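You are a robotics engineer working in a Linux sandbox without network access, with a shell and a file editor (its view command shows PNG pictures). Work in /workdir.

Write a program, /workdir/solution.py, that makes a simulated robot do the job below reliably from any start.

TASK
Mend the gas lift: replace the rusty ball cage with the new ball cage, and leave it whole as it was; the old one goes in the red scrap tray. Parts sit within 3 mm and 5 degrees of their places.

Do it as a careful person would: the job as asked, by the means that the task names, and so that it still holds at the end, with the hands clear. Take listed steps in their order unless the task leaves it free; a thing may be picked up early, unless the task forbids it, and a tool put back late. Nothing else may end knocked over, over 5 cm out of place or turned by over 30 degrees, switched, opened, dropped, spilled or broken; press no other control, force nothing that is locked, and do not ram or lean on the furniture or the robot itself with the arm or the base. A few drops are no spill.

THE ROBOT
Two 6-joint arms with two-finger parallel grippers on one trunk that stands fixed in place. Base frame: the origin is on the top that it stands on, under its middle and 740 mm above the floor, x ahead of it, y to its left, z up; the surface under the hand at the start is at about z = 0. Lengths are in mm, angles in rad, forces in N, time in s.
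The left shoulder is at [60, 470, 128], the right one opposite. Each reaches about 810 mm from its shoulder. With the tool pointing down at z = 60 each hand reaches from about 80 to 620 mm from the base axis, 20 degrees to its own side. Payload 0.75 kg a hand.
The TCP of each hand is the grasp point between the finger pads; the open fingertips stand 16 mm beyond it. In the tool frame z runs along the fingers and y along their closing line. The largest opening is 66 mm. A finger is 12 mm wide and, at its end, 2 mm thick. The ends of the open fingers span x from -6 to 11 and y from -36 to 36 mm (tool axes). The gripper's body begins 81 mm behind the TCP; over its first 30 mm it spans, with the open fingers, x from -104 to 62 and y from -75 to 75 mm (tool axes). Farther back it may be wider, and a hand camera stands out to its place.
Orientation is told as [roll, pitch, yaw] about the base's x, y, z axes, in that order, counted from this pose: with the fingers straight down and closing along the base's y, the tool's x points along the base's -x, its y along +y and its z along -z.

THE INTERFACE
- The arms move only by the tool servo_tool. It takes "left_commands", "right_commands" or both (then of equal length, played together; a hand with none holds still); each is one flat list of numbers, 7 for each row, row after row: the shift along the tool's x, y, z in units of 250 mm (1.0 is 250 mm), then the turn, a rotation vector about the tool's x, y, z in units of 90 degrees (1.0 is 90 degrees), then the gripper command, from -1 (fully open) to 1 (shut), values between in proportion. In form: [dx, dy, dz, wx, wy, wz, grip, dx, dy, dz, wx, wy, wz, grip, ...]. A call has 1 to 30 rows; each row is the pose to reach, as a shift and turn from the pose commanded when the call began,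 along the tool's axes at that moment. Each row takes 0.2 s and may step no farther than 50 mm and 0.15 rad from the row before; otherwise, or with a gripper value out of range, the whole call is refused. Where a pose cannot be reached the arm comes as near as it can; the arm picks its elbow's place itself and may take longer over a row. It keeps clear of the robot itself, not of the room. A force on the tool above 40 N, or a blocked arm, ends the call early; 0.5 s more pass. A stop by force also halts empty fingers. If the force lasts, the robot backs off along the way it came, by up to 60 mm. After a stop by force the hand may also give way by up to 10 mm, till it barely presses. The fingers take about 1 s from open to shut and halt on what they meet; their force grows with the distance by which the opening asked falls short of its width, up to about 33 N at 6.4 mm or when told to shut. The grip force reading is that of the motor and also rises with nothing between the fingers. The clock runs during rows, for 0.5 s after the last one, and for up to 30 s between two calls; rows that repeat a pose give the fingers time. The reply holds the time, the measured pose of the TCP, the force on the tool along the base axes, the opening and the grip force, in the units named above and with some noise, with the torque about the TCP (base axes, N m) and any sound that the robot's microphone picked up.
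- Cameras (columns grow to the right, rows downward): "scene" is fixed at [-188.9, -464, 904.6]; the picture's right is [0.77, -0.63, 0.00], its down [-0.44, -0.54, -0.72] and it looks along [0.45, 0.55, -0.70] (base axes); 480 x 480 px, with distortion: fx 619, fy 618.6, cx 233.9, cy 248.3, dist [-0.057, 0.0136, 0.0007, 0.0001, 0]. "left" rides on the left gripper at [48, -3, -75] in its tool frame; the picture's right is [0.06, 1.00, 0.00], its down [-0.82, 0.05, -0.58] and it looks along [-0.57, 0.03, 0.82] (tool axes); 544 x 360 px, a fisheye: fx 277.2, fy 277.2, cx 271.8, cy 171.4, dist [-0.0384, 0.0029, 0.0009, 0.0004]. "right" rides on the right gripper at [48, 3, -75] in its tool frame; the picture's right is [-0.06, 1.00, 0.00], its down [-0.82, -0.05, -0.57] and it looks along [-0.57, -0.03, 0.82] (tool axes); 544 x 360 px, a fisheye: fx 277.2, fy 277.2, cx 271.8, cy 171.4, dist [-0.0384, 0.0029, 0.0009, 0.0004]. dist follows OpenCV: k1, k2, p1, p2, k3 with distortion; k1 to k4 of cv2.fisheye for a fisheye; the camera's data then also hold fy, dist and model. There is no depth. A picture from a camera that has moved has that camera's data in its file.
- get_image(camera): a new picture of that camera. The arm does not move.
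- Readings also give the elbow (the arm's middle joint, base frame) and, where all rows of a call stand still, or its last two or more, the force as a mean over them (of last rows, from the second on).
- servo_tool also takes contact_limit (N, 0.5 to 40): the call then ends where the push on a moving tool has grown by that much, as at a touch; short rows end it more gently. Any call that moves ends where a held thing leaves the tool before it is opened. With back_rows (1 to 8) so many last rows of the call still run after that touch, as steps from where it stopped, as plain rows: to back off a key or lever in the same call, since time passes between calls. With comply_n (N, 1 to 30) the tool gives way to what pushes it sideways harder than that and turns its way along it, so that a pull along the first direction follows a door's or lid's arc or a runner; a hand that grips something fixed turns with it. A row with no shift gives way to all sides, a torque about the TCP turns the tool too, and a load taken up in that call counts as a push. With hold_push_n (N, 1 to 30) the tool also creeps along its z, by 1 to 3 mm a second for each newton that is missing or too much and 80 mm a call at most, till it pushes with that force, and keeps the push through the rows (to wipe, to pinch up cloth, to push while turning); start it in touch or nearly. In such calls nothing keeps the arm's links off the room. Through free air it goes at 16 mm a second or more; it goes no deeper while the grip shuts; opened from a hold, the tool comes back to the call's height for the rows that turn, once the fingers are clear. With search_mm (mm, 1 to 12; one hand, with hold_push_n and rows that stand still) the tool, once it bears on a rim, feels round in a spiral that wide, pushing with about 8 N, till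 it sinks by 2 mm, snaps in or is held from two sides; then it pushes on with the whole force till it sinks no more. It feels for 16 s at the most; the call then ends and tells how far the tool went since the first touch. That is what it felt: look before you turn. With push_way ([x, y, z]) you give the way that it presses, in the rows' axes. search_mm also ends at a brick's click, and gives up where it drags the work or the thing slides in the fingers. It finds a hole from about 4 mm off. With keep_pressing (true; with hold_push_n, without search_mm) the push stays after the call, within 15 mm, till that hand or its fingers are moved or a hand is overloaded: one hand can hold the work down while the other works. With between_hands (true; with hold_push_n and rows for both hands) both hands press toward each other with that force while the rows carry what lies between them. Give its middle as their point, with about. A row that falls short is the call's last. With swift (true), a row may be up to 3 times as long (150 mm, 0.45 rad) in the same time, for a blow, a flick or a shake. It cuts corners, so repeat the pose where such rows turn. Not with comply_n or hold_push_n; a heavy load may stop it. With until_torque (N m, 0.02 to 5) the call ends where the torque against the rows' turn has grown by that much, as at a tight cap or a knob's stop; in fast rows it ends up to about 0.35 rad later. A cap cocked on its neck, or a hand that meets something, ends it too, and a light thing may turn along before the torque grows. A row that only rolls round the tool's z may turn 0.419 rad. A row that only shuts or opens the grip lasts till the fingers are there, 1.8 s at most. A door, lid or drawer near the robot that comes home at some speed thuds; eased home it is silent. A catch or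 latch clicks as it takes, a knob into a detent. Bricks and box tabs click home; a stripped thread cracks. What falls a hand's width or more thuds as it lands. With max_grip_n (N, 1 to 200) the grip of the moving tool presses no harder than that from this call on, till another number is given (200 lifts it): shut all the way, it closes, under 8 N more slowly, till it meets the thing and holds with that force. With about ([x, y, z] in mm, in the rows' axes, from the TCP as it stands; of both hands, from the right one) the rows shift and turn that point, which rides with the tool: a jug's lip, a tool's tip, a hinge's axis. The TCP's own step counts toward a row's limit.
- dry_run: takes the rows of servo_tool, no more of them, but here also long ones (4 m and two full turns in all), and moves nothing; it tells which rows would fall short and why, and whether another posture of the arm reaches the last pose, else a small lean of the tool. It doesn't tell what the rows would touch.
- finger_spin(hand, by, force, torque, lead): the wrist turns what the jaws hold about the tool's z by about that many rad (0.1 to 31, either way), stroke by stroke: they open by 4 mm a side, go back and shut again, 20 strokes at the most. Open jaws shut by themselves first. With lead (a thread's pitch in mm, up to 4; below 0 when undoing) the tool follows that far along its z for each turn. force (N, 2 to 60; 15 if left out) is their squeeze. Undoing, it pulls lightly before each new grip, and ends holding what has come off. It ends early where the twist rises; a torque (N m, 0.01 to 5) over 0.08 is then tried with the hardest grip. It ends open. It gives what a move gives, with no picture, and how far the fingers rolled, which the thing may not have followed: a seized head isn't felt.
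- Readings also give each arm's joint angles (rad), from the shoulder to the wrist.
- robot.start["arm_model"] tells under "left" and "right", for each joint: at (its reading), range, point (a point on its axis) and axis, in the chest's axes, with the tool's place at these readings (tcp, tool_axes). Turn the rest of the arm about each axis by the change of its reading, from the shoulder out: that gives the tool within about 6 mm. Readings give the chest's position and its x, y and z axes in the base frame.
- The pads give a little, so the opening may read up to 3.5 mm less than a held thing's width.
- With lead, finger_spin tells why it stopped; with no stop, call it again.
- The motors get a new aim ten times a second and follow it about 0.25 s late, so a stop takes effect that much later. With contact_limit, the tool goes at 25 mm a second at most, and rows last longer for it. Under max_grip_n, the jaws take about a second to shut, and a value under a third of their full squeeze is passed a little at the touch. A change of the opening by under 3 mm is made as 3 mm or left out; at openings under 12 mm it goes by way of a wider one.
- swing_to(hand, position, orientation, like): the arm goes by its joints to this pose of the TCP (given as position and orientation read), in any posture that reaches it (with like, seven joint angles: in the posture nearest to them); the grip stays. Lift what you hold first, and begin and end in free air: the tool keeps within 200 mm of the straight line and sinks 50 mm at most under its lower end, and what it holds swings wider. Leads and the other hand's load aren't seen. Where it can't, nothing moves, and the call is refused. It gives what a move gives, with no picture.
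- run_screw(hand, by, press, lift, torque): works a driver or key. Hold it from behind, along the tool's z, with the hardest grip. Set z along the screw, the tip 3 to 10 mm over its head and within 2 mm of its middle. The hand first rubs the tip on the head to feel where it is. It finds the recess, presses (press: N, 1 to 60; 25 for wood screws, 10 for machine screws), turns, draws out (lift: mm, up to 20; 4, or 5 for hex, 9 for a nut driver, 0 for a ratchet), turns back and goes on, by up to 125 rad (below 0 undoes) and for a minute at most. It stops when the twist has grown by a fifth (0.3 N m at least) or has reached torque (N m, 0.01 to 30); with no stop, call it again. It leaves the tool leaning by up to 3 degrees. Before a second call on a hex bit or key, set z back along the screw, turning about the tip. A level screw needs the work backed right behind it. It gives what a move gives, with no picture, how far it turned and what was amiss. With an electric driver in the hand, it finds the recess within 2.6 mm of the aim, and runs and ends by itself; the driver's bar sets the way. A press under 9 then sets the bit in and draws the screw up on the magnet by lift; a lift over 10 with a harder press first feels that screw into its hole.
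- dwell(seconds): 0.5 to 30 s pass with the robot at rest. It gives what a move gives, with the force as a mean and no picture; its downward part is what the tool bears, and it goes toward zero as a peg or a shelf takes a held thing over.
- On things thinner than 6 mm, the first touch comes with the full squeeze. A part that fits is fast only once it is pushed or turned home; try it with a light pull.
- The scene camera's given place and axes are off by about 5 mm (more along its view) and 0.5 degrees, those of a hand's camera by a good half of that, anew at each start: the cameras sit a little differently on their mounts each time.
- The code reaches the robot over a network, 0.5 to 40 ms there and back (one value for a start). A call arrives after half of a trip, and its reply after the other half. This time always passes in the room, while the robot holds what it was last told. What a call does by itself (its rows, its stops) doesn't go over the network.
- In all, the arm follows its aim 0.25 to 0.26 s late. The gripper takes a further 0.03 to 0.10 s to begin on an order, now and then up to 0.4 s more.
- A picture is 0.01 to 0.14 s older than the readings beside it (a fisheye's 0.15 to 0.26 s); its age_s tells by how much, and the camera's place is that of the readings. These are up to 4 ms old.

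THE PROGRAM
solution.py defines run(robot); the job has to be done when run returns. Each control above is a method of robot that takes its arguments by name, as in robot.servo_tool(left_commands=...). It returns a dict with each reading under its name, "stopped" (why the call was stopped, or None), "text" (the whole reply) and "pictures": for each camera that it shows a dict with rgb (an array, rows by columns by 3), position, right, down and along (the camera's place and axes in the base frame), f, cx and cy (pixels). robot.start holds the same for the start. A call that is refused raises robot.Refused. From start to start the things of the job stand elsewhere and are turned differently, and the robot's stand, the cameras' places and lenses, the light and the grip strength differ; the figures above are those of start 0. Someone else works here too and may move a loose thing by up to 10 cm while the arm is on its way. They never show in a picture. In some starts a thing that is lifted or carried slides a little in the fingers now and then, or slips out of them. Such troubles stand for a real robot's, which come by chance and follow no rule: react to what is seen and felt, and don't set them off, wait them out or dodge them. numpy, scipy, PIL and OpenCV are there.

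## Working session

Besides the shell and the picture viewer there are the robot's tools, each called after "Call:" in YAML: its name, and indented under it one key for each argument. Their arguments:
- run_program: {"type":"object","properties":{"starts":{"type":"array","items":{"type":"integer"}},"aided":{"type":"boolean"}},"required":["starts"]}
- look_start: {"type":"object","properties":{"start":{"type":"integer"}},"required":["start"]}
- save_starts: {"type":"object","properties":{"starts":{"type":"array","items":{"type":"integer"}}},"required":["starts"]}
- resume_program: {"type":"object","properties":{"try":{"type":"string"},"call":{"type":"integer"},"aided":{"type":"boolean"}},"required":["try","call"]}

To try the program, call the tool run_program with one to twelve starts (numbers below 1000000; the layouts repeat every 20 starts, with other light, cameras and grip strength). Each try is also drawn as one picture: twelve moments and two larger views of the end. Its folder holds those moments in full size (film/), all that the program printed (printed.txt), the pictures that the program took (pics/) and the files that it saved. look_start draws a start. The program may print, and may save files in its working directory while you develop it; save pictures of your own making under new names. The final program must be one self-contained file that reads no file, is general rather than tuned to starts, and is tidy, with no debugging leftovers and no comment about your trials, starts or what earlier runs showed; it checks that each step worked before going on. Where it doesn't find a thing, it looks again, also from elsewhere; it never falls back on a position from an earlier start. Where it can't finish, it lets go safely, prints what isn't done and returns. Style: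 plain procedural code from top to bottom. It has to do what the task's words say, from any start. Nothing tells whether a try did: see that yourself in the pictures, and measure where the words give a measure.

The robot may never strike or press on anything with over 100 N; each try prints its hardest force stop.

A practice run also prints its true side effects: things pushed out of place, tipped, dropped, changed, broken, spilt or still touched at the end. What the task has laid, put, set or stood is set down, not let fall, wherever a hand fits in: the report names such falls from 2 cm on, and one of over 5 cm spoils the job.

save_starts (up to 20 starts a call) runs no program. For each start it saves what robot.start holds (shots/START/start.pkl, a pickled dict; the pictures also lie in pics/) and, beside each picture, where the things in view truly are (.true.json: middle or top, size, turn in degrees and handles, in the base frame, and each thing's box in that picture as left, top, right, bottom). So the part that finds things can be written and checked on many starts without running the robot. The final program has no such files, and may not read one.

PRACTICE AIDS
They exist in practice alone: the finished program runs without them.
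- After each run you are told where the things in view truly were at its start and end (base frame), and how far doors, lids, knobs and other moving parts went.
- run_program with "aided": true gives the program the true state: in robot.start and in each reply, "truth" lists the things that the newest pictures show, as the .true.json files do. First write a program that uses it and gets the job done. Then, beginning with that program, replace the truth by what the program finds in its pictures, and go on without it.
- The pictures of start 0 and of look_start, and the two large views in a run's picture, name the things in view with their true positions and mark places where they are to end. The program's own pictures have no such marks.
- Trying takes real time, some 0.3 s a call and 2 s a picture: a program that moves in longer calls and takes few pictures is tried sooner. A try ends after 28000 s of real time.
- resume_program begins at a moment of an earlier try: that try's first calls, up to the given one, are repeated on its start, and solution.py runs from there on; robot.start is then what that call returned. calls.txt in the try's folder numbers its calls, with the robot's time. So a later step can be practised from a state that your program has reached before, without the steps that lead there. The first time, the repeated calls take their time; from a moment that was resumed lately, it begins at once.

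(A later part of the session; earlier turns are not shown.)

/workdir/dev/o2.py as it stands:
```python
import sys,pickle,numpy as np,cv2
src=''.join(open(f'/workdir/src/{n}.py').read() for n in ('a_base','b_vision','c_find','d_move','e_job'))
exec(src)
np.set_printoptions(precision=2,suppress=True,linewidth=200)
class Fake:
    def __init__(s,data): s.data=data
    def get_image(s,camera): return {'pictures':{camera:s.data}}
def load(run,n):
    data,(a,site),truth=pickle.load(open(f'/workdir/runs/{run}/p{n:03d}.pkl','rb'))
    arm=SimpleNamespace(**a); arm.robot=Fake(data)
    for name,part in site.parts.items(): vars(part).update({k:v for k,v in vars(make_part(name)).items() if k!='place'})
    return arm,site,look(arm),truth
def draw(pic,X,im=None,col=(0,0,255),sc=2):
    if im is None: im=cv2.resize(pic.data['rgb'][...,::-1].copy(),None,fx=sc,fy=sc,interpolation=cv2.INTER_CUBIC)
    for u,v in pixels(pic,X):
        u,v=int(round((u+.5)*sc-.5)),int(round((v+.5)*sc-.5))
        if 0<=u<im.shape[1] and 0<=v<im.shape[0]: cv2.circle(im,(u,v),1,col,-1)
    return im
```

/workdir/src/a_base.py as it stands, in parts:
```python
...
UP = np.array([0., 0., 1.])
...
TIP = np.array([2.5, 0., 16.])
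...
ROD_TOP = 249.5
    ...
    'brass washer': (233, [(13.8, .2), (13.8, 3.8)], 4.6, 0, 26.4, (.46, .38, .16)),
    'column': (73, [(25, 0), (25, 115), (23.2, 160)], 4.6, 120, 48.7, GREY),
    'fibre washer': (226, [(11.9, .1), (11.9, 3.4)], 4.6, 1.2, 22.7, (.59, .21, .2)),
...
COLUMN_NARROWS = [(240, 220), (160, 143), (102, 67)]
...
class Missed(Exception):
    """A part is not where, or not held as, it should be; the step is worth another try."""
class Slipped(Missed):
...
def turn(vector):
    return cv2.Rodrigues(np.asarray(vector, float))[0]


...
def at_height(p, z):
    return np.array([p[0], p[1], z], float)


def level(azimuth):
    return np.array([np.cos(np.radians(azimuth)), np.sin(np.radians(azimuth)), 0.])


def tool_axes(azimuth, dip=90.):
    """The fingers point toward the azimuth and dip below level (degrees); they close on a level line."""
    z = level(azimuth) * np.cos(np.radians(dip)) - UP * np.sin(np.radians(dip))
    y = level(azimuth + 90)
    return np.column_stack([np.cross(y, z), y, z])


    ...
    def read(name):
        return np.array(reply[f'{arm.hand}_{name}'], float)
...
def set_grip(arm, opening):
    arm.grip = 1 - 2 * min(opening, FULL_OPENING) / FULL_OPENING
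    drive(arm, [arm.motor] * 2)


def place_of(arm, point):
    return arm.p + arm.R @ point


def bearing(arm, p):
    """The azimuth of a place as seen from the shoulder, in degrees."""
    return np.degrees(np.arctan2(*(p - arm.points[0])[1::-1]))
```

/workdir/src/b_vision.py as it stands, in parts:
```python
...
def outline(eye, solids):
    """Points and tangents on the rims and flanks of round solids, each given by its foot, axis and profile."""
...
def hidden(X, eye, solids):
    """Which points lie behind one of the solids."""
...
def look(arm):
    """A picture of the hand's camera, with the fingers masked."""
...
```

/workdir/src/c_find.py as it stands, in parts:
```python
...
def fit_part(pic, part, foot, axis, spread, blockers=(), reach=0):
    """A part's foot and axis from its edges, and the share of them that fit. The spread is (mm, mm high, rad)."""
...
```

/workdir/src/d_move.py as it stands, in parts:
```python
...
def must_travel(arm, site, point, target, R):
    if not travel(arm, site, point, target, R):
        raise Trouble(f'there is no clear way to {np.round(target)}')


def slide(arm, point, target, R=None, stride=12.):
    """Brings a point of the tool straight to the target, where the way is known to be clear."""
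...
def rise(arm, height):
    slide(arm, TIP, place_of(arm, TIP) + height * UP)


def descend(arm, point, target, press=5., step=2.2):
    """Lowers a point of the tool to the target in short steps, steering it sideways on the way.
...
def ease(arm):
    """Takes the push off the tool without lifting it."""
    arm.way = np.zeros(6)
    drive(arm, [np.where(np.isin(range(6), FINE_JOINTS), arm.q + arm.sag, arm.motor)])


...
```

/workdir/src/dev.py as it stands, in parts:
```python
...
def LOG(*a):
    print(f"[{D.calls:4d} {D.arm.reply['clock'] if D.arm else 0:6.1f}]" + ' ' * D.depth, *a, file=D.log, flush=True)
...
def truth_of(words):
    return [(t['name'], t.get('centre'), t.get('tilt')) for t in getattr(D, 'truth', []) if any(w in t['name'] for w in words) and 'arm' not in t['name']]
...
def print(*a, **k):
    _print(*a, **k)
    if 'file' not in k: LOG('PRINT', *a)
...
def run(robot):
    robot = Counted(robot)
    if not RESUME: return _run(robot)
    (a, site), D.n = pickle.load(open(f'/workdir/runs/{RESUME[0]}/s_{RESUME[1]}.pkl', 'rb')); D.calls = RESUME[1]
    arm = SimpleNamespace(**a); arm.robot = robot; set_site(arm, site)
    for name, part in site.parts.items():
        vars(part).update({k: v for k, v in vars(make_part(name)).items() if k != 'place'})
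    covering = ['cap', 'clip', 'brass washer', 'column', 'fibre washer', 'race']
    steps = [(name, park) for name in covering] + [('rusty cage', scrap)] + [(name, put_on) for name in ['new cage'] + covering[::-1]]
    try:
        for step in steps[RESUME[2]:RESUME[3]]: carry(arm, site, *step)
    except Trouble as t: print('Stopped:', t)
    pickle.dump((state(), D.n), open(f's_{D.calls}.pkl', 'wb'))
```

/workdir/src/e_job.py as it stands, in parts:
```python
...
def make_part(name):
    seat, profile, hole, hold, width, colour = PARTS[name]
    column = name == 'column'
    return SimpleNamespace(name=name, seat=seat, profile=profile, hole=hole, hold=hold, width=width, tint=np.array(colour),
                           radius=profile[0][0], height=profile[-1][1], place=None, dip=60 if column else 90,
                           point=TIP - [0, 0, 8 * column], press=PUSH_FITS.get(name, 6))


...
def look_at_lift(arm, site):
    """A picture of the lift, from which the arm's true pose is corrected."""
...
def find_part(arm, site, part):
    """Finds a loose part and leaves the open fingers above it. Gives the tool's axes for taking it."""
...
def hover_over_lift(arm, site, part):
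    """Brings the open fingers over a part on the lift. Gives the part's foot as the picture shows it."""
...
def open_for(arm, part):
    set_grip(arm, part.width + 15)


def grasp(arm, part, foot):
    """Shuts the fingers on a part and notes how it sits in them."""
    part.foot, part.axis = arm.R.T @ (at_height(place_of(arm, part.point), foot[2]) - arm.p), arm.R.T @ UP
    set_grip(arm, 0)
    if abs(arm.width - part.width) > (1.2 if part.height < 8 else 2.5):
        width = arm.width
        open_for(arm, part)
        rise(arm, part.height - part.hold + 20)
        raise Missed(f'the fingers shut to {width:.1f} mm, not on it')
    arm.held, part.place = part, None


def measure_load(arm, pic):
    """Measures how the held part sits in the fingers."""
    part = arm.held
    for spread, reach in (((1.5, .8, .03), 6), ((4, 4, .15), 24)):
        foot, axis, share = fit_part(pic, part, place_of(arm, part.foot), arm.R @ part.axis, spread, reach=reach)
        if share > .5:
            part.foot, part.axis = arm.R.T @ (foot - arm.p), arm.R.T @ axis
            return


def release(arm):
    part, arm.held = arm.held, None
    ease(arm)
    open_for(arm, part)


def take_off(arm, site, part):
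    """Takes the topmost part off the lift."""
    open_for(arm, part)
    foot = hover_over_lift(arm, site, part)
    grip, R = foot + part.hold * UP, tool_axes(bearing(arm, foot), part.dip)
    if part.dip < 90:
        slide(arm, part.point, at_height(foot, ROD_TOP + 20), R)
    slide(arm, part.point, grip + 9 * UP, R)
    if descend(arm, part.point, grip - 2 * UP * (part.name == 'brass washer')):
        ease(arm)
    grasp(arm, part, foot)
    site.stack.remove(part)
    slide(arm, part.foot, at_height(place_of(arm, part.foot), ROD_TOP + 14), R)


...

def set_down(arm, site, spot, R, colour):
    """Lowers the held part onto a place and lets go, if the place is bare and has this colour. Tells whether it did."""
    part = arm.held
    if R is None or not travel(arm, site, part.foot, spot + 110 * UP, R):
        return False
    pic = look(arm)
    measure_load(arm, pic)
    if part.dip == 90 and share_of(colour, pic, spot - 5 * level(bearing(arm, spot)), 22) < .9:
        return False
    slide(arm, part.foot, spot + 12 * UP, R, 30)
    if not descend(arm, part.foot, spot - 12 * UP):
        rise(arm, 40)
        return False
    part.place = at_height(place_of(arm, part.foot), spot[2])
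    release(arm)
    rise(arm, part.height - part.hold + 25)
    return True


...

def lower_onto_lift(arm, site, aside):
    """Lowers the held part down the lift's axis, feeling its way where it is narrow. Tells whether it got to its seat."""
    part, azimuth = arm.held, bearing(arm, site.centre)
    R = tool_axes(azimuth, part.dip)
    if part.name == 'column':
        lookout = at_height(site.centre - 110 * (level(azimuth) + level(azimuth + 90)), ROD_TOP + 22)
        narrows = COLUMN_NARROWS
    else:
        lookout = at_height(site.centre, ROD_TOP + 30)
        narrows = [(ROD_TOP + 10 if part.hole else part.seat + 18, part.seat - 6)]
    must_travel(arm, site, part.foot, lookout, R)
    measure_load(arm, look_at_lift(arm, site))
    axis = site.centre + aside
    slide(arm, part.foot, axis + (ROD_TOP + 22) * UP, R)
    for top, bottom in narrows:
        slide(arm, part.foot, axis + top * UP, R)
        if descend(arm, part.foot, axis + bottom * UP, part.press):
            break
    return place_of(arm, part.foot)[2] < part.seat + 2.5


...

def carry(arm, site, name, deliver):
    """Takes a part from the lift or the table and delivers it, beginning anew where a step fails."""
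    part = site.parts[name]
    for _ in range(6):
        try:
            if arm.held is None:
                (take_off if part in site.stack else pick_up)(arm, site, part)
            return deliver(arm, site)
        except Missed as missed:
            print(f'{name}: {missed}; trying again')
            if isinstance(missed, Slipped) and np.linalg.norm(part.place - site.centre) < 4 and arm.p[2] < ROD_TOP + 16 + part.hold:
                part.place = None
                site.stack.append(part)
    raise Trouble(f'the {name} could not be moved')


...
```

```bash
cd /workdir; sed -n '1,/PRINT/p' runs/020_start0/log.txt | cut -c1-165
```

```text
[ 294  367.9] ===== column put_on real 92
[ 295  370.0] grip 63.7 -> 63.6 tip [ 290.2 -156.6  265.9] F [-0.9 -2.4 -2.4]
[ 296  374.0] travel True [ 452.6 -400.0  232.7] miss [ 0.4  0.2 -3.1] [0.5 0.2 0.1] sag [ -1.1 -14.5  -5.4   7.9   4.1  -2.9]
[ 297  374.0] look p031 tip [ 453.0 -399.8  229.6] w 63.6
[ 297  374.0] fit_part column 0.83 [ 473.0 -397.7   -1.4] d [-0.4 -0.0 -1.4] tilt [0.0 0.1]
[ 298  376.5] travel True [ 473.0 -397.7  190.0] miss [-0.2  0.9  1.6] [ 0.3 -0.3  0.0] sag [ -1.3 -12.0  -6.0   7.0   5.7  -2.8]
[ 299  376.5] look p032 tip [ 476.8 -396.1  184.7] w 63.6
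[ 299  376.5] fit_part column 0.74 [ 476.0 -395.4    0.1] d [1.9 1.3 0.1] tilt [-0.7 -0.6]
[ 300  378.9] slide [ 476.0 -395.4  130.0] miss [-0.0  0.5  2.1] F [ 3.5 -0.4  2.1]
[ 300  378.9] descend [ 475.9 -394.9  132.1] to [ 476.0 -395.4  120.0] () F [ 3.5 -0.4  2.1]
[ 301  379.7]   nudge [ 0.0 -0.3 -2.0] -> [ 476.3 -395.6  131.0] F [4.2 1.0 3.3] w 63.6
[ 302  380.4]   nudge [-0.2  0.1 -2.0] -> [ 475.7 -395.0  128.9] F [3.5 0.9 2.1] w 63.6
[ 303  381.1]   nudge [ 0.2 -0.3 -2.0] -> [ 475.7 -395.7  127.1] F [ 4.0 -0.1  2.6] w 63.6
[ 304  381.9]   nudge [ 0.2  0.2 -2.0] -> [ 475.8 -395.6  124.4] F [3.7 0.0 2.0] w 63.6
[ 305  382.6]   nudge [ 0.1  0.1 -2.0] -> [ 476.1 -395.1  122.5] F [4.0 1.3 1.9] w 63.6
[ 306  383.3]   nudge [-0.1 -0.2 -2.1] -> [ 475.9 -395.6  120.8] F [3.7 1.9 2.5] w 63.6
[ 307  384.0]   nudge [ 0.1  0.1 -0.6] -> [ 476.2 -395.2  120.3] F [ 4.0 -0.8  2.6] w 63.6
[ 307  384.0] descended False miss [0.3 0.2 0.3]
[ 308  385.4] grip 0 -> 48.8 tip [ 480.9 -395.3  113.0] F [4.8 1.1 2.1]
[ 309  387.1] slide [ 480.9 -395.3  148.0] miss [-1.1 -0.2 -4.6] F [-2.7  0.6 -7.1]
[ 310  392.1] travel True [ 314.1 -309.8  271.5] miss [-0.5 -1.0  0.6] [-0.2 -0.6  0.0] sag [-4.9 -9.5 -8.7 10.5  2.9 -2.5]
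[ 311  392.1] look p033 tip [ 317.8 -302.3  385.4] w 48.8
[ 311  392.1] fit_lift 0.74 moves tip by [ 0.6 -0.8 -0.7] off [ 0.3 -0.1 -0.1 -0.9 -0.9  0.4] [ 290.7 -156.0]
[ 311  392.1] fit_part column 0.66 [ 311.0 -316.1  273.4] d [-3.2 -3.9  2.0] tilt [1.5 4.2]
[ 311  392.1] load None [ 70.9  -0.3 105.0] [-32.3   0.5]
[ 312  396.1] slide [ 290.7 -156.0  271.5] miss [-2.6  0.9 -1.3] F [ -3.3  -4.2 -10.4]
[ 313  397.9] slide [ 290.7 -156.0  240.0] miss [ 2.1 -0.8 -5.2] F [4.3 5.0 3.6]
[ 313  397.9] descend [ 292.8 -156.8  234.8] to [ 290.7 -156.0  220.0] (6,) F [4.3 5.0 3.6]
[ 314  398.6]   nudge [-1.5  0.6 -2.1] -> [ 291.2 -155.5  233.6] F [ 3.3  3.1 -0.3] w 48.8
[ 315  399.3]   nudge [-0.3 -0.3 -2.1] -> [ 290.4 -156.2  230.5] F [4.7 5.7 2.3] w 48.8
[ 316  400.1]   nudge [ 0.2  0.2 -2.1] -> [ 290.3 -155.8  228.3] F [3.9 5.4 3.1] w 48.8
[ 317  400.8]   nudge [ 0.3 -0.1 -2.1] -> [ 290.3 -155.6  227.8] F [2.9 3.7 2.0] w 48.8
[ 318  401.5]   nudge [ 0.3 -0.3 -2.1] -> [ 290.0 -156.1  224.7] F [3.3 5.2 2.2] w 48.8
[ 319  402.2]   nudge [ 0.5  0.1 -2.1] -> [ 291.4 -155.7  222.6] F [3.6 5.7 2.8] w 48.8
[ 320  403.0]   nudge [-0.5 -0.2 -2.1] -> [ 291.4 -156.1  220.6] F [5.1 4.2 3.3] w 48.8
[ 321  403.7]   nudge [-0.5  0.1 -0.6] -> [ 290.5 -156.2  219.2] F [4.2 4.3 3.0] w 48.8
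[ 321  403.7] descended False miss [-0.2 -0.3 -0.8]
[ 322  405.8] slide [ 290.7 -156.0  160.0] miss [ 1.4 -1.1 -0.7] F [ 2.7  2.1 -0.1]
[ 322  405.8] descend [ 292.1 -157.1  159.3] to [ 290.7 -156.0  143.0] (6,) F [ 2.7  2.1 -0.1]
[ 323  406.6]   nudge [-1.0  0.8 -2.3] -> [ 291.6 -156.4  158.3] F [3.6 2.9 1.8] w 48.5
[ 324  407.3]   nudge [-0.6  0.3 -2.3] -> [ 290.8 -156.4  155.0] F [2.7 4.4 1.0] w 48.5
[ 325  408.0]   nudge [-0.1  0.3 -2.3] -> [ 290.9 -156.3  153.4] F [3.7 2.7 2.3] w 48.5
[ 326  408.7]   nudge [-0.2  0.2 -2.3] -> [ 291.1 -156.1  151.3] F [4.3 3.0 4.1] w 48.5
[ 327  409.5]   nudge [-0.3  0.1 -2.3] -> [ 291.8 -155.4  151.2] F [3.7 4.0 6.7] w 48.5
[ 328  410.2]   nudge [-0.8 -0.4 -2.2] -> [ 292.3 -155.0  151.2] F [3.1 3.7 6.6] w 48.5
[ 329  410.9]   nudge [-1.1 -0.7 -2.2] -> [ 292.2 -155.0  151.1] F [ 4.4  4.2 10.9] w 48.5
[ 329  410.9] descended True miss [1.6 1.0 8.1]
[ 330  414.1] slide [ 292.2 -155.0  264.5] miss [-1.2 -1.1  3.3] F [ -2.6  -4.3 -10.4]
[ 331  416.8] travel True [ 314.2 -309.8  271.5] miss [ 0.3 -0.5  2.2] [ 0.2 -0.8  0.2] sag [ -9.5 -11.8  -6.2  15.6  -2.4  -3.0]
[ 332  416.8] look p034 tip [ 321.4 -298.5  385.2] w 48.5
[ 332  416.8] fit_lift 0.76 moves tip by [-0.4 -0.2  0.5] off [ 0.2 -0.1 -0.1 -0.9 -0.8  0.5] [ 290.7 -155.9]
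[ 332  416.8] fit_part column 0.77 [ 311.7 -311.8  275.9] d [-2.4 -1.6  1.7] tilt [2.5 4.1]
[ 332  416.8] load None [ 72.3   0.6 102.2] [-33.2  -0.1]
[ 333  420.9] slide [ 290.7 -155.9  271.5] miss [-1.3  0.0 -1.0] F [ -2.4  -4.5 -10.1]
[ 334  422.6] slide [ 290.7 -155.9  240.0] miss [ 1.7  0.5 -4.1] F [ 2.3  3.3 -0.7]
[ 334  422.6] descend [ 292.4 -155.4  235.9] to [ 290.7 -155.9  220.0] (6,) F [ 2.3  3.3 -0.7]
[ 335  423.3]   nudge [-1.2 -0.4 -2.3] -> [ 291.6 -155.2  235.0] F [ 1.2  1.5 -1.6] w 48.5
[ 336  424.1]   nudge [-0.6 -0.5 -2.3] -> [ 290.8 -156.3  232.7] F [3.1 4.2 2.2] w 48.5
[ 337  424.8]   nudge [-0.1  0.2 -2.3] -> [ 290.6 -156.0  230.1] F [3.8 4.4 2.2] w 48.5
[ 338  425.5]   nudge [ 0.1  0.0 -2.3] -> [ 290.4 -156.0  226.5] F [3.8 4.2 2.0] w 48.5
[ 339  426.2]   nudge [ 0.2  0.0 -2.2] -> [ 290.4 -155.5  225.6] F [2.9 4.2 2.8] w 48.5
[ 340  427.0]   nudge [ 0.2 -0.3 -2.2] -> [ 291.8 -156.5  223.6] F [ 0.6  0.2 -5.7] w 48.5
[ 341  427.7]   nudge [-0.7  0.4 -2.2] -> [ 289.6 -155.5  222.9] F [2.2 3.4 1.1] w 48.5
[ 342  428.4]   nudge [ 0.8 -0.3 -1.4] -> [ 290.3 -156.0  219.3] F [3.0 3.4 0.6] w 48.5
[ 342  428.4] descended False miss [-0.5 -0.1 -0.7]
[ 343  430.6] slide [ 290.7 -155.9  160.0] miss [ 0.3 -0.0 -2.6] F [3.7 3.8 2.1]
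[ 343  430.6] descend [ 291.0 -156.0  157.4] to [ 290.7 -155.9  143.0] (6,) F [3.7 3.8 2.1]
[ 344  431.3]   nudge [-0.2  0.0 -2.1] -> [ 291.2 -156.3  156.3] F [ 2.9  2.8 -1.0] w 48.5
[ 345  432.0]   nudge [-0.3  0.3 -2.1] -> [ 290.9 -156.3  155.6] F [2.8 2.1 1.4] w 48.5
[ 346  432.8]   nudge [-0.1  0.3 -2.2] -> [ 290.7 -155.6  154.4] F [3.1 2.2 5.3] w 48.5
[ 347  433.5]   nudge [-0.0 -0.2 -2.0] -> [ 291.4 -154.9  154.3] F [3.4 5.2 7.9] w 48.5
[ 348  434.2]   nudge [-0.5 -0.7 -2.5] -> [ 292.0 -154.3  154.3] F [4.1 5.1 8.0] w 48.1
[ 348  434.2] descended True miss [ 1.2  1.7 11.3]
[ 349  437.3] PRINT column: it slipped out of the fingers; trying again
```

```bash
cd /workdir; cat > /tmp/a5.py <<'E'
exec(open('/workdir/dev/o2.py').read())
ims=[]
for run,n in (('017_start0',11),('018_start0',34),('020_start0',33),('020_start0',34)):
    arm,site,pic,truth=load(run,n); part=arm.held
    foot,axis=place_of(arm,part.foot),arm.R@part.axis
    t=[t for t in truth if 'outer' in t['name']][0]
    f,a,sh=fit_part(pic,part,foot,axis,(4,4,.15),reach=24)
    print(run,n,'true',t['centre'],t['tilt'],'prior centre',foot+80*axis-[3.6,1,0],'fit',f+80*a-[3.6,1,0],np.degrees(a[:2]),sh,'grip pt',arm.R.T@(f+120*a-arm.p))
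    X,T=outline(pic.eye,[(f,a,part.profile)])
    im=draw(pic,X[~hidden(X,pic.eye,[(f,a,part.profile)])],sc=2)
    ims.append(cv2.resize(im[:600,300:850],None,fx=.85,fy=.85,interpolation=cv2.INTER_AREA))
cv2.imwrite('v/out.png',np.vstack([np.hstack(ims[:2]),np.hstack(ims[2:])]))
E
python3 /tmp/a5.py
```

```text
017_start0 11 true [470.0, -398.0, 185.0] 1 prior centre [ 470.8  -398.24  184.98] fit [ 471.22 -398.16  187.12] [ 0.66 -0.59] 0.9008264462809917 grip pt [ 1.13 -0.13  6.6 ]
018_start0 34 true [195.0, -279.0, 351.0] 1 prior centre [ 196.78 -276.78  350.79] fit [ 195.86 -278.16  352.44] [0.19 1.41] 0.7345132743362832 grip pt [ 3.23 -0.29  6.07]
020_start0 33 true [310.0, -311.0, 353.0] 3 prior centre [ 311.19 -308.32  352.  ] fit [ 311.72 -308.86  354.72] [-0.21  1.88] 0.5084745762711864 grip pt [ 2.08 -0.46  5.44]
020_start0 34 true [312.0, -307.0, 353.0] 5 prior centre [ 312.76 -306.19  353.55] fit [ 311.74 -307.73  355.21] [2.54 4.25] 0.7946428571428571 grip pt [3.34 0.28 4.01]
```

View /workdir/v/out.png

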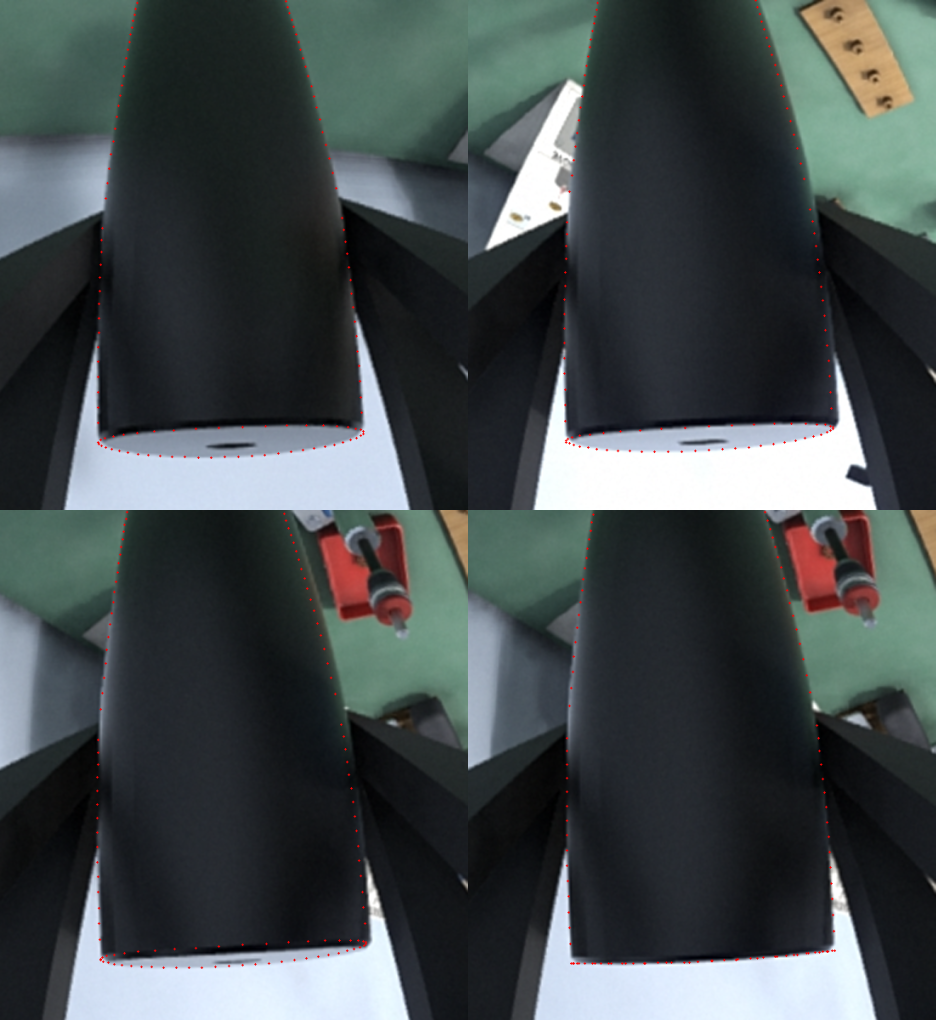

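```bash
cd /workdir
cat > mk.sh <<'E'
#!/bin/bash
# mk.sh [resume tuple] [experiment.py] -> dev build ; mk.sh final -> clean build
cd /workdir
cat src/a_base.py src/b_vision.py src/c_find.py src/d_move.py src/e_job.py > solution.py
if [ "$1" != final ]; then cat src/dev.py >> solution.py; echo "RESUME = ${1:-None}" >> solution.py; [ -n "$2" ] && cat $2 >> solution.py; fi
python3 -c "import ast;ast.parse(open('solution.py').read())"; wc -l solution.py
E
python3 - <<'E'
s=open('/workdir/src/dev.py').read()
s=s.replace("    try:\n        for step in steps","    try:\n        if 'experiment' in globals(): return experiment(arm, site)\n        for step in steps")
open('/workdir/src/dev.py','w').write(s)
s=open('/workdir/src/a_base.py').read()
s=s.replace("(23.2, 160)]","(23.1, 159.5)]")
open('/workdir/src/a_base.py','w').write(s)
E
cat > /tmp/e1.py <<'E'
def experiment(arm, site):
    part = site.parts['column']
    def report(tag):
        pic = look(arm)
        f, a, sh = fit_part(pic, part, place_of(arm, part.foot), arm.R @ part.axis, (4, 4, .15), reach=0)
        f, a, sh = fit_part(pic, part, f, a, (4, 4, .15), reach=0)
        part.foot, part.axis = arm.R.T @ (f - arm.p), arm.R.T @ a
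        out = level(bearing(arm, f))
        LOG('EXP', tag, f'lean out {np.degrees(a @ out):.1f} side {np.degrees(a @ np.cross(UP, out)):.1f} inhand {np.degrees(np.arcsin(-part.axis[0])):.1f}', 'pt', part.foot + part.hold * part.axis, f'share {sh:.2f} w', arm.width, truth_of(['outer']), 'F', arm.force)
    for dip, depth, hold in ((60, 8, 120), (60, 14, 120), (60, 0, 120), (60, 8, 100), (75, 8, 110), (40, 8, 120), (60, 4, 105)):
        part.dip, part.point, part.hold = dip, TIP - [0, 0, depth], hold
        open_for(arm, part)
        R = find_part(arm, site, part); foot = part.place
        slide(arm, part.point, foot + (hold + 10) * UP, R)
        foot = fit_part(look(arm), part, foot, UP, (4, 3, .005), reach=16)[0]
        descend(arm, part.point, foot + hold * UP)
        grasp(arm, part, foot)
        LOG('EXP ----', dip, depth, hold)
        report('shut')
        rise(arm, 35); report('lifted')
        spot = at_height(place_of(arm, part.foot), 0)
        for k in range(2):
            slide(arm, part.foot, spot + [-40, 20, 200], R, 30); slide(arm, part.foot, spot + [0, 0, 35], R, 30); report('moved')
        arm.robot.dwell(seconds=15); report('waited')
        R = turn(np.cross(arm.R @ part.axis, UP)) @ arm.R
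        slide(arm, part.foot, spot + 12 * UP, R)
        descend(arm, part.foot, spot - 12 * UP)
        part.place = at_height(place_of(arm, part.foot), 0); release(arm); rise(arm, 185 - hold)
E
./mk.sh "('018_start0',294,10,14)" /tmp/e1.py
```

```text
1059 solution.py
```

Call:
resume_program:
  try: "018_start0"
  call: 294
  aided: true

```text
start 0: the program crashed; ended at 644 s after 187 calls; force stops 0; side effects: none; picture: runs/021_start0/film.png
truly, at the start (base frame, mm): new ball cage middle [167.0, 12.0, 22.0], turned -90.0 degrees; outer column middle [287.0, -157.0, 153.0], turned -90.0 degrees; column end cap middle [287.0, -157.0, 243.0], turned -90.0 degrees; red scrap tray top [313.0, -16.0, 4.0], turned -108.0 degrees; arm pad middle [342.0, 378.0, 37.0], turned -90.0 degrees; pad plate middle [420.0, 378.0, 21.0], turned -90.0 degrees; armrest leaflet middle [566.0, 533.0, 133.0], turned -90.0 degrees; armrest column middle [367.0, 764.0, 105.0], turned -90.0 degrees; height trigger middle [227.0, 738.0, 31.0], turned -90.0 degrees; post collar middle [292.0, 778.0, 24.0], turned -90.0 degrees
truly, at the end (base frame, mm): rubber bumper middle [287.0, -157.0, 206.0], turned -90.0 degrees; bearing race middle [287.0, -157.0, 214.0], turned -90.0 degrees; new ball cage middle [287.0, -157.0, 219.0], turned -112.0 degrees; bearing race middle [287.0, -158.0, 224.0], turned -105.0 degrees; fibre washer middle [287.0, -157.0, 228.0], turned -91.0 degrees; outer column middle [456.0, -396.0, 80.0], turned -138.0 degrees; brass washer middle [267.0, -338.0, 2.0], turned -113.0 degrees; rusty ball cage middle [308.0, -29.0, 7.0], turned -144.0 degrees; red scrap tray top [313.0, -22.0, 4.0], turned -108.0 degrees; arm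 pad middle [342.0, 378.0, 37.0], turned -90.0 degrees; pad plate middle [420.0, 378.0, 21.0], turned -90.0 degrees; armrest leaflet middle [566.0, 533.0, 133.0], turned -90.0 degrees; armrest column middle [367.0, 764.0, 105.0], turned -90.0 degrees; height trigger middle [227.0, 738.0, 31.0], turned -90.0 degrees; post collar middle [292.0, 778.0, 24.0], turned -90.0 degrees; scrap tray middle [313.0, -22.0, 14.0], turned -108.0 degrees
Traceback (most recent call last):
  File "solution.py", line 1027, in run
    if 'experiment' in globals(): return experiment(arm, site)
                                         ~~~~~~~~~~^^^^^^^^^^^
  File "solution.py", line 1048, in experiment
    grasp(arm, part, foot)
    ~~~~~^^^^^^^^^^^^^^^^^
  File "solution.py", line 802, in grasp
    raise Missed(f'the fingers shut to {width:.1f} mm, not on it')
<run_path>.Missed: the fingers shut to 43.7 mm, not on it
```

```bash
cd /workdir; grep "EXP\|PRINT" runs/021_start0/log.txt | cut -c1-200
```

```text
[ 306  383.1] EXP ---- 60 8 120
[ 307  383.1] EXP shut lean out 0.4 side 0.3 inhand 31.1 pt [2.1 0.0 7.8] share 0.83 w 48.8 [('outer column', [468.0, -397.0, 80.0], 1)] F [-0.1 -0.8  0.3]
[ 309  384.9] EXP lifted lean out 1.0 side -0.1 inhand 30.9 pt [1.9 0.1 8.0] share 0.84 w 48.8 [('outer column', [467.0, -397.0, 110.0], 1)] F [-2.5  0.7 -6.9]
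[ 312  389.6] EXP moved lean out 0.8 side -0.0 inhand 30.9 pt [1.9 0.0 8.0] share 0.86 w 48.8 [('outer column', [467.0, -397.0, 112.0], 1)] F [ 3.7  1.4 -0.5]
[ 315  394.5] EXP moved lean out 1.1 side -0.0 inhand 30.9 pt [1.9 0.1 8.1] share 0.84 w 48.8 [('outer column', [467.0, -398.0, 112.0], 1)] F [-0.9  0.5 -2.3]
[ 317  394.5] EXP waited lean out 1.1 side 0.0 inhand 30.9 pt [2.0 0.1 8.0] share 0.81 w 48.8 [('outer column', [466.0, -399.0, 109.0], 1)] F [-0.9  0.5 -2.3]
[ 339  432.9] EXP ---- 60 14 120
[ 340  432.9] EXP shut lean out 0.2 side -0.1 inhand 31.8 pt [3.6 0.3 0.8] share 0.66 w 48.5 [('outer column', [465.0, -397.0, 80.0], 0)] F [ 6.4 -0.4  3.7]
[ 342  434.7] EXP lifted lean out 3.5 side -1.4 inhand 34.3 pt [ 2.5 -0.2  2.0] share 0.77 w 48.5 [('outer column', [464.0, -398.0, 111.0], 1)] F [-3.7  0.5 -7.4]
[ 345  439.4] EXP moved lean out 4.3 side -1.0 inhand 34.3 pt [ 2.7 -0.2  1.8] share 0.75 w 48.5 [('outer column', [464.0, -398.0, 113.0], 1)] F [ 4.0  1.2 -0.8]
[ 348  444.3] EXP moved lean out 4.4 side -1.1 inhand 34.3 pt [ 2.7 -0.2  1.9] share 0.74 w 48.5 [('outer column', [465.0, -398.0, 112.0], 1)] F [-0.5 -0.4 -3.4]
[ 350  444.3] EXP waited lean out 4.5 side -1.1 inhand 34.4 pt [ 2.6 -0.2  2.1] share 0.68 w 48.5 [('outer column', [465.0, -398.0, 112.0], 1)] F [-0.5 -0.4 -3.4]
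[ 374  484.5] EXP ---- 60 0 120
[ 375  484.5] EXP shut lean out -0.9 side -0.3 inhand 29.4 pt [ 1.8 -0.0 15.5] share 0.74 w 48.5 [('outer column', [463.0, -397.0, 80.0], 0)] F [0.8 0.7 1.2]
[ 377  486.2] EXP lifted lean out 1.1 side -0.2 inhand 30.4 pt [ 1.3 -0.0 15.5] share 0.80 w 48.5 [('outer column', [462.0, -397.0, 110.0], 1)] F [-1.2  0.3 -6.6]
[ 380  491.0] EXP moved lean out 0.5 side -0.3 inhand 30.4 pt [ 1.3 -0.1 15.5] share 0.85 w 48.5 [('outer column', [462.0, -398.0, 112.0], 0)] F [ 3.5  1.0 -1.3]
[ 383  495.7] EXP moved lean out 0.2 side -0.4 inhand 30.4 pt [ 1.3 -0.1 15.5] share 0.83 w 48.5 [('outer column', [461.0, -398.0, 113.0], 0)] F [ 3.0  1.8 -0.1]
[ 385  495.7] EXP waited lean out 0.2 side -0.4 inhand 30.4 pt [ 1.3 -0.1 15.5] share 0.83 w 48.5 [('outer column', [460.0, -398.0, 112.0], 0)] F [ 3.0  1.8 -0.1]
[ 409  536.4] EXP ---- 60 8 100
[ 410  536.4] EXP shut lean out -0.6 side 0.1 inhand 30.8 pt [2.3 0.1 7.8] share 0.80 w 49.2 [('outer column', [460.0, -396.0, 80.0], 1)] F [ 4.1 -0.9  1.9]
[ 412  538.2] EXP lifted lean out 0.3 side -0.1 inhand 30.8 pt [2.6 0.1 7.7] share 0.87 w 49.2 [('outer column', [459.0, -396.0, 110.0], 1)] F [-3.3  0.9 -6.6]
[ 415  543.0] EXP moved lean out 0.9 side -0.0 inhand 30.8 pt [2.5 0.1 7.8] share 0.89 w 49.2 [('outer column', [459.0, -398.0, 112.0], 1)] F [ 1.8  0.7 -0.6]
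[ 418  547.7] EXP moved lean out 0.9 side -0.2 inhand 30.9 pt [2.6 0.1 7.8] share 0.87 w 49.2 [('outer column', [460.0, -398.0, 112.0], 1)] F [ 2.8  2.3 -0.7]
[ 420  547.7] EXP waited lean out 0.9 side -0.2 inhand 30.8 pt [2.6 0.1 7.8] share 0.87 w 49.2 [('outer column', [459.0, -398.0, 110.0], 1)] F [ 2.8  2.3 -0.7]
[ 446  589.0] EXP ---- 75 8 110
[ 447  589.0] EXP shut lean out -0.5 side -0.0 inhand 16.4 pt [ 2.9 -0.2  7.1] share 0.68 w 49.2 [('outer column', [459.0, -396.0, 80.0], 0)] F [ 4.5 -0.3  6.9]
[ 449  590.8] EXP lifted lean out 0.0 side -0.3 inhand 16.1 pt [2.0 0.1 7.6] share 0.71 w 49.2 [('outer column', [458.0, -397.0, 111.0], 1)] F [-2.7 -0.6 -8.5]
[ 452  595.7] EXP moved lean out 1.2 side -0.6 inhand 16.1 pt [2.0 0.1 7.6] share 0.69 w 49.2 [('outer column', [459.0, -398.0, 111.0], 2)] F [ 1.0  0.3 -1.3]
[ 455  600.7] EXP moved lean out 1.0 side -0.2 inhand 16.1 pt [2.0 0.1 7.6] share 0.70 w 49.2 [('outer column', [459.0, -399.0, 114.0], 2)] F [ 2.8  0.9 -1.1]
[ 457  600.7] EXP waited lean out 1.0 side -0.2 inhand 16.1 pt [2.0 0.1 7.6] share 0.70 w 49.2 [('outer column', [459.0, -399.0, 113.0], 2)] F [ 2.8  0.9 -1.1]
```

```bash
cd /workdir
python3 - <<'E'
s=open('/workdir/src/a_base.py').read()
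s=s.replace("4.6, 120, 48.7","4.6, 105, 49")
open('/workdir/src/a_base.py','w').write(s)
s=open('/workdir/src/e_job.py').read()
s=s.replace("8 * column","5 * column")
a=s.index("def grasp("); b=s.index("def measure_load")
s=s[:a]+'''def grasp(arm, part, foot, R, flat):
    """Lowers the open fingers round a part and shuts them; round a flat one, till they touch what it lies on."""
    slide(arm, part.point, foot + (part.hold + 10) * UP, R)
    if part.name == 'column':
        foot = fit_part(look(arm), part, foot, UP, (4, 3, .005), reach=16)[0]
    if descend(arm, part.point, foot + (-8 if flat else part.hold) * UP):
        ease(arm)
        foot = at_height(foot, place_of(arm, TIP)[2] - .5) if flat else foot
    part.foot, part.axis = arm.R.T @ (at_height(place_of(arm, part.point), foot[2]) - arm.p), arm.R.T @ UP
    set_grip(arm, 0)
    if abs(arm.width - part.width) > (1.2 if part.height < 8 else 2.5):
        width = arm.width
        open_for(arm, part)
        rise(arm, part.height - part.hold + 20)
        raise Missed(f'the fingers shut to {width:.1f} mm, not on it')
    arm.held, part.place = part, None


'''+s[b:]
a=s.index("def take_off("); b=s.index("def set_down")
s=s[:a]+'''def upright(arm, R):
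    """Tool axes near the given ones in which the held part stands upright."""
    return turn(np.cross(R @ arm.held.axis, UP)) @ R


def take_off(arm, site, part):
    """Takes the topmost part off the lift."""
    open_for(arm, part)
    foot = hover_over_lift(arm, site, part)
    R = tool_axes(bearing(arm, foot), part.dip)
    if part.name == 'column':
        slide(arm, part.point, at_height(foot, ROD_TOP + 20), R)
    grasp(arm, part, foot, R, part.name == 'brass washer')
    site.stack.remove(part)
    slide(arm, part.foot, at_height(place_of(arm, part.foot), ROD_TOP + 14), R)


def pick_up(arm, site, part):
    """Takes a part from where it lies."""
    open_for(arm, part)
    R = find_part(arm, site, part)
    grasp(arm, part, part.place, R, part.place[2] == 0 and part.hold < 5)
    rise(arm, 35)


'''+s[b:]
s=s.replace("slide(arm, part.foot, spot + 12 * UP, R, 30)","slide(arm, part.foot, spot + 12 * UP, upright(arm, R) if part.name == 'column' else R, 30)")
a=s.index("def lower_onto_lift("); b=s.index("def carry")
s=s[:a]+'''def pass_narrow(arm, site, R, top, bottom):
    """Feels the held part's way down the lift's axis, trying again a little aside where it meets an edge."""
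    part = arm.held
    for attempt in range(6 if part.name == 'column' else 4):
        axis = site.centre + level(137 * attempt) * min(attempt, 1) * (1.8 if part.height > 30 else .9)
        slide(arm, part.foot, axis + top * UP, R)
        if not descend(arm, part.foot, axis + bottom * UP, part.press) or place_of(arm, part.foot)[2] < part.seat + 2.5:
            return True
    return False


def put_on(arm, site):
    """Lowers the held part to its seat on the lift and lets go."""
    part, azimuth = arm.held, bearing(arm, site.centre)
    R, above = tool_axes(azimuth, part.dip), at_height(site.centre, ROD_TOP + 25)
    column = part.name == 'column'
    must_travel(arm, site, part.foot, above - 110 * column * (level(azimuth) + level(azimuth + 90)), R)
    measure_load(arm, look_at_lift(arm, site))
    if column:
        R = upright(arm, R)
    slide(arm, part.foot, above - 5 * UP, R)
    narrows = COLUMN_NARROWS if column else [(ROD_TOP + 10 if part.hole else part.seat + 18, part.seat - 6)]
    if not all(pass_narrow(arm, site, R, *narrow) for narrow in narrows):
        slide(arm, part.foot, above, R)
        raise Missed('it does not go down to its seat')
    release(arm)
    site.stack.append(part)
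    slide(arm, TIP, at_height(place_of(arm, TIP), max(ROD_TOP, part.seat + part.height) + 14))


'''+s[b:]
open('/workdir/src/e_job.py','w').write(s)
E
./mk.sh "('018_start0',294,10,14)"
```

```text
1029 solution.py
```

Call:
resume_program:
  try: "018_start0"
  call: 294
  aided: true

```text
start 0: the program ran to its end; ended at 554 s after 171 calls; force stops 0; side effects: none; picture: runs/022_start0/film.png
truly, at the start (base frame, mm): new ball cage middle [167.0, 12.0, 22.0], turned -90.0 degrees; outer column middle [287.0, -157.0, 153.0], turned -90.0 degrees; column end cap middle [287.0, -157.0, 243.0], turned -90.0 degrees; red scrap tray top [313.0, -16.0, 4.0], turned -108.0 degrees; arm pad middle [342.0, 378.0, 37.0], turned -90.0 degrees; pad plate middle [420.0, 378.0, 21.0], turned -90.0 degrees; armrest leaflet middle [566.0, 533.0, 133.0], turned -90.0 degrees; armrest column middle [367.0, 764.0, 105.0], turned -90.0 degrees; height trigger middle [227.0, 738.0, 31.0], turned -90.0 degrees; post collar middle [292.0, 778.0, 24.0], turned -90.0 degrees
truly, at the end (base frame, mm): outer column middle [287.0, -157.0, 153.0], turned -80.0 degrees; column end cap middle [287.0, -157.0, 243.0], turned -87.0 degrees; rusty ball cage middle [308.0, -29.0, 7.0], turned -144.0 degrees; red scrap tray top [313.0, -22.0, 4.0], turned -108.0 degrees; arm pad middle [342.0, 378.0, 37.0], turned -90.0 degrees; scrap tray middle [313.0, -22.0, 14.0], turned -108.0 degrees; pad plate middle [420.0, 378.0, 21.0], turned -90.0 degrees; armrest leaflet middle [566.0, 533.0, 133.0], turned -90.0 degrees; armrest column middle [367.0, 764.0, 105.0], turned -90.0 degrees; gas lift leaflet middle [556.0, 63.0, 133.0], turned -90.0 degrees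; height trigger middle [227.0, 738.0, 31.0], turned -90.0 degrees; post collar middle [292.0, 778.0, 24.0], turned -90.0 degrees
```

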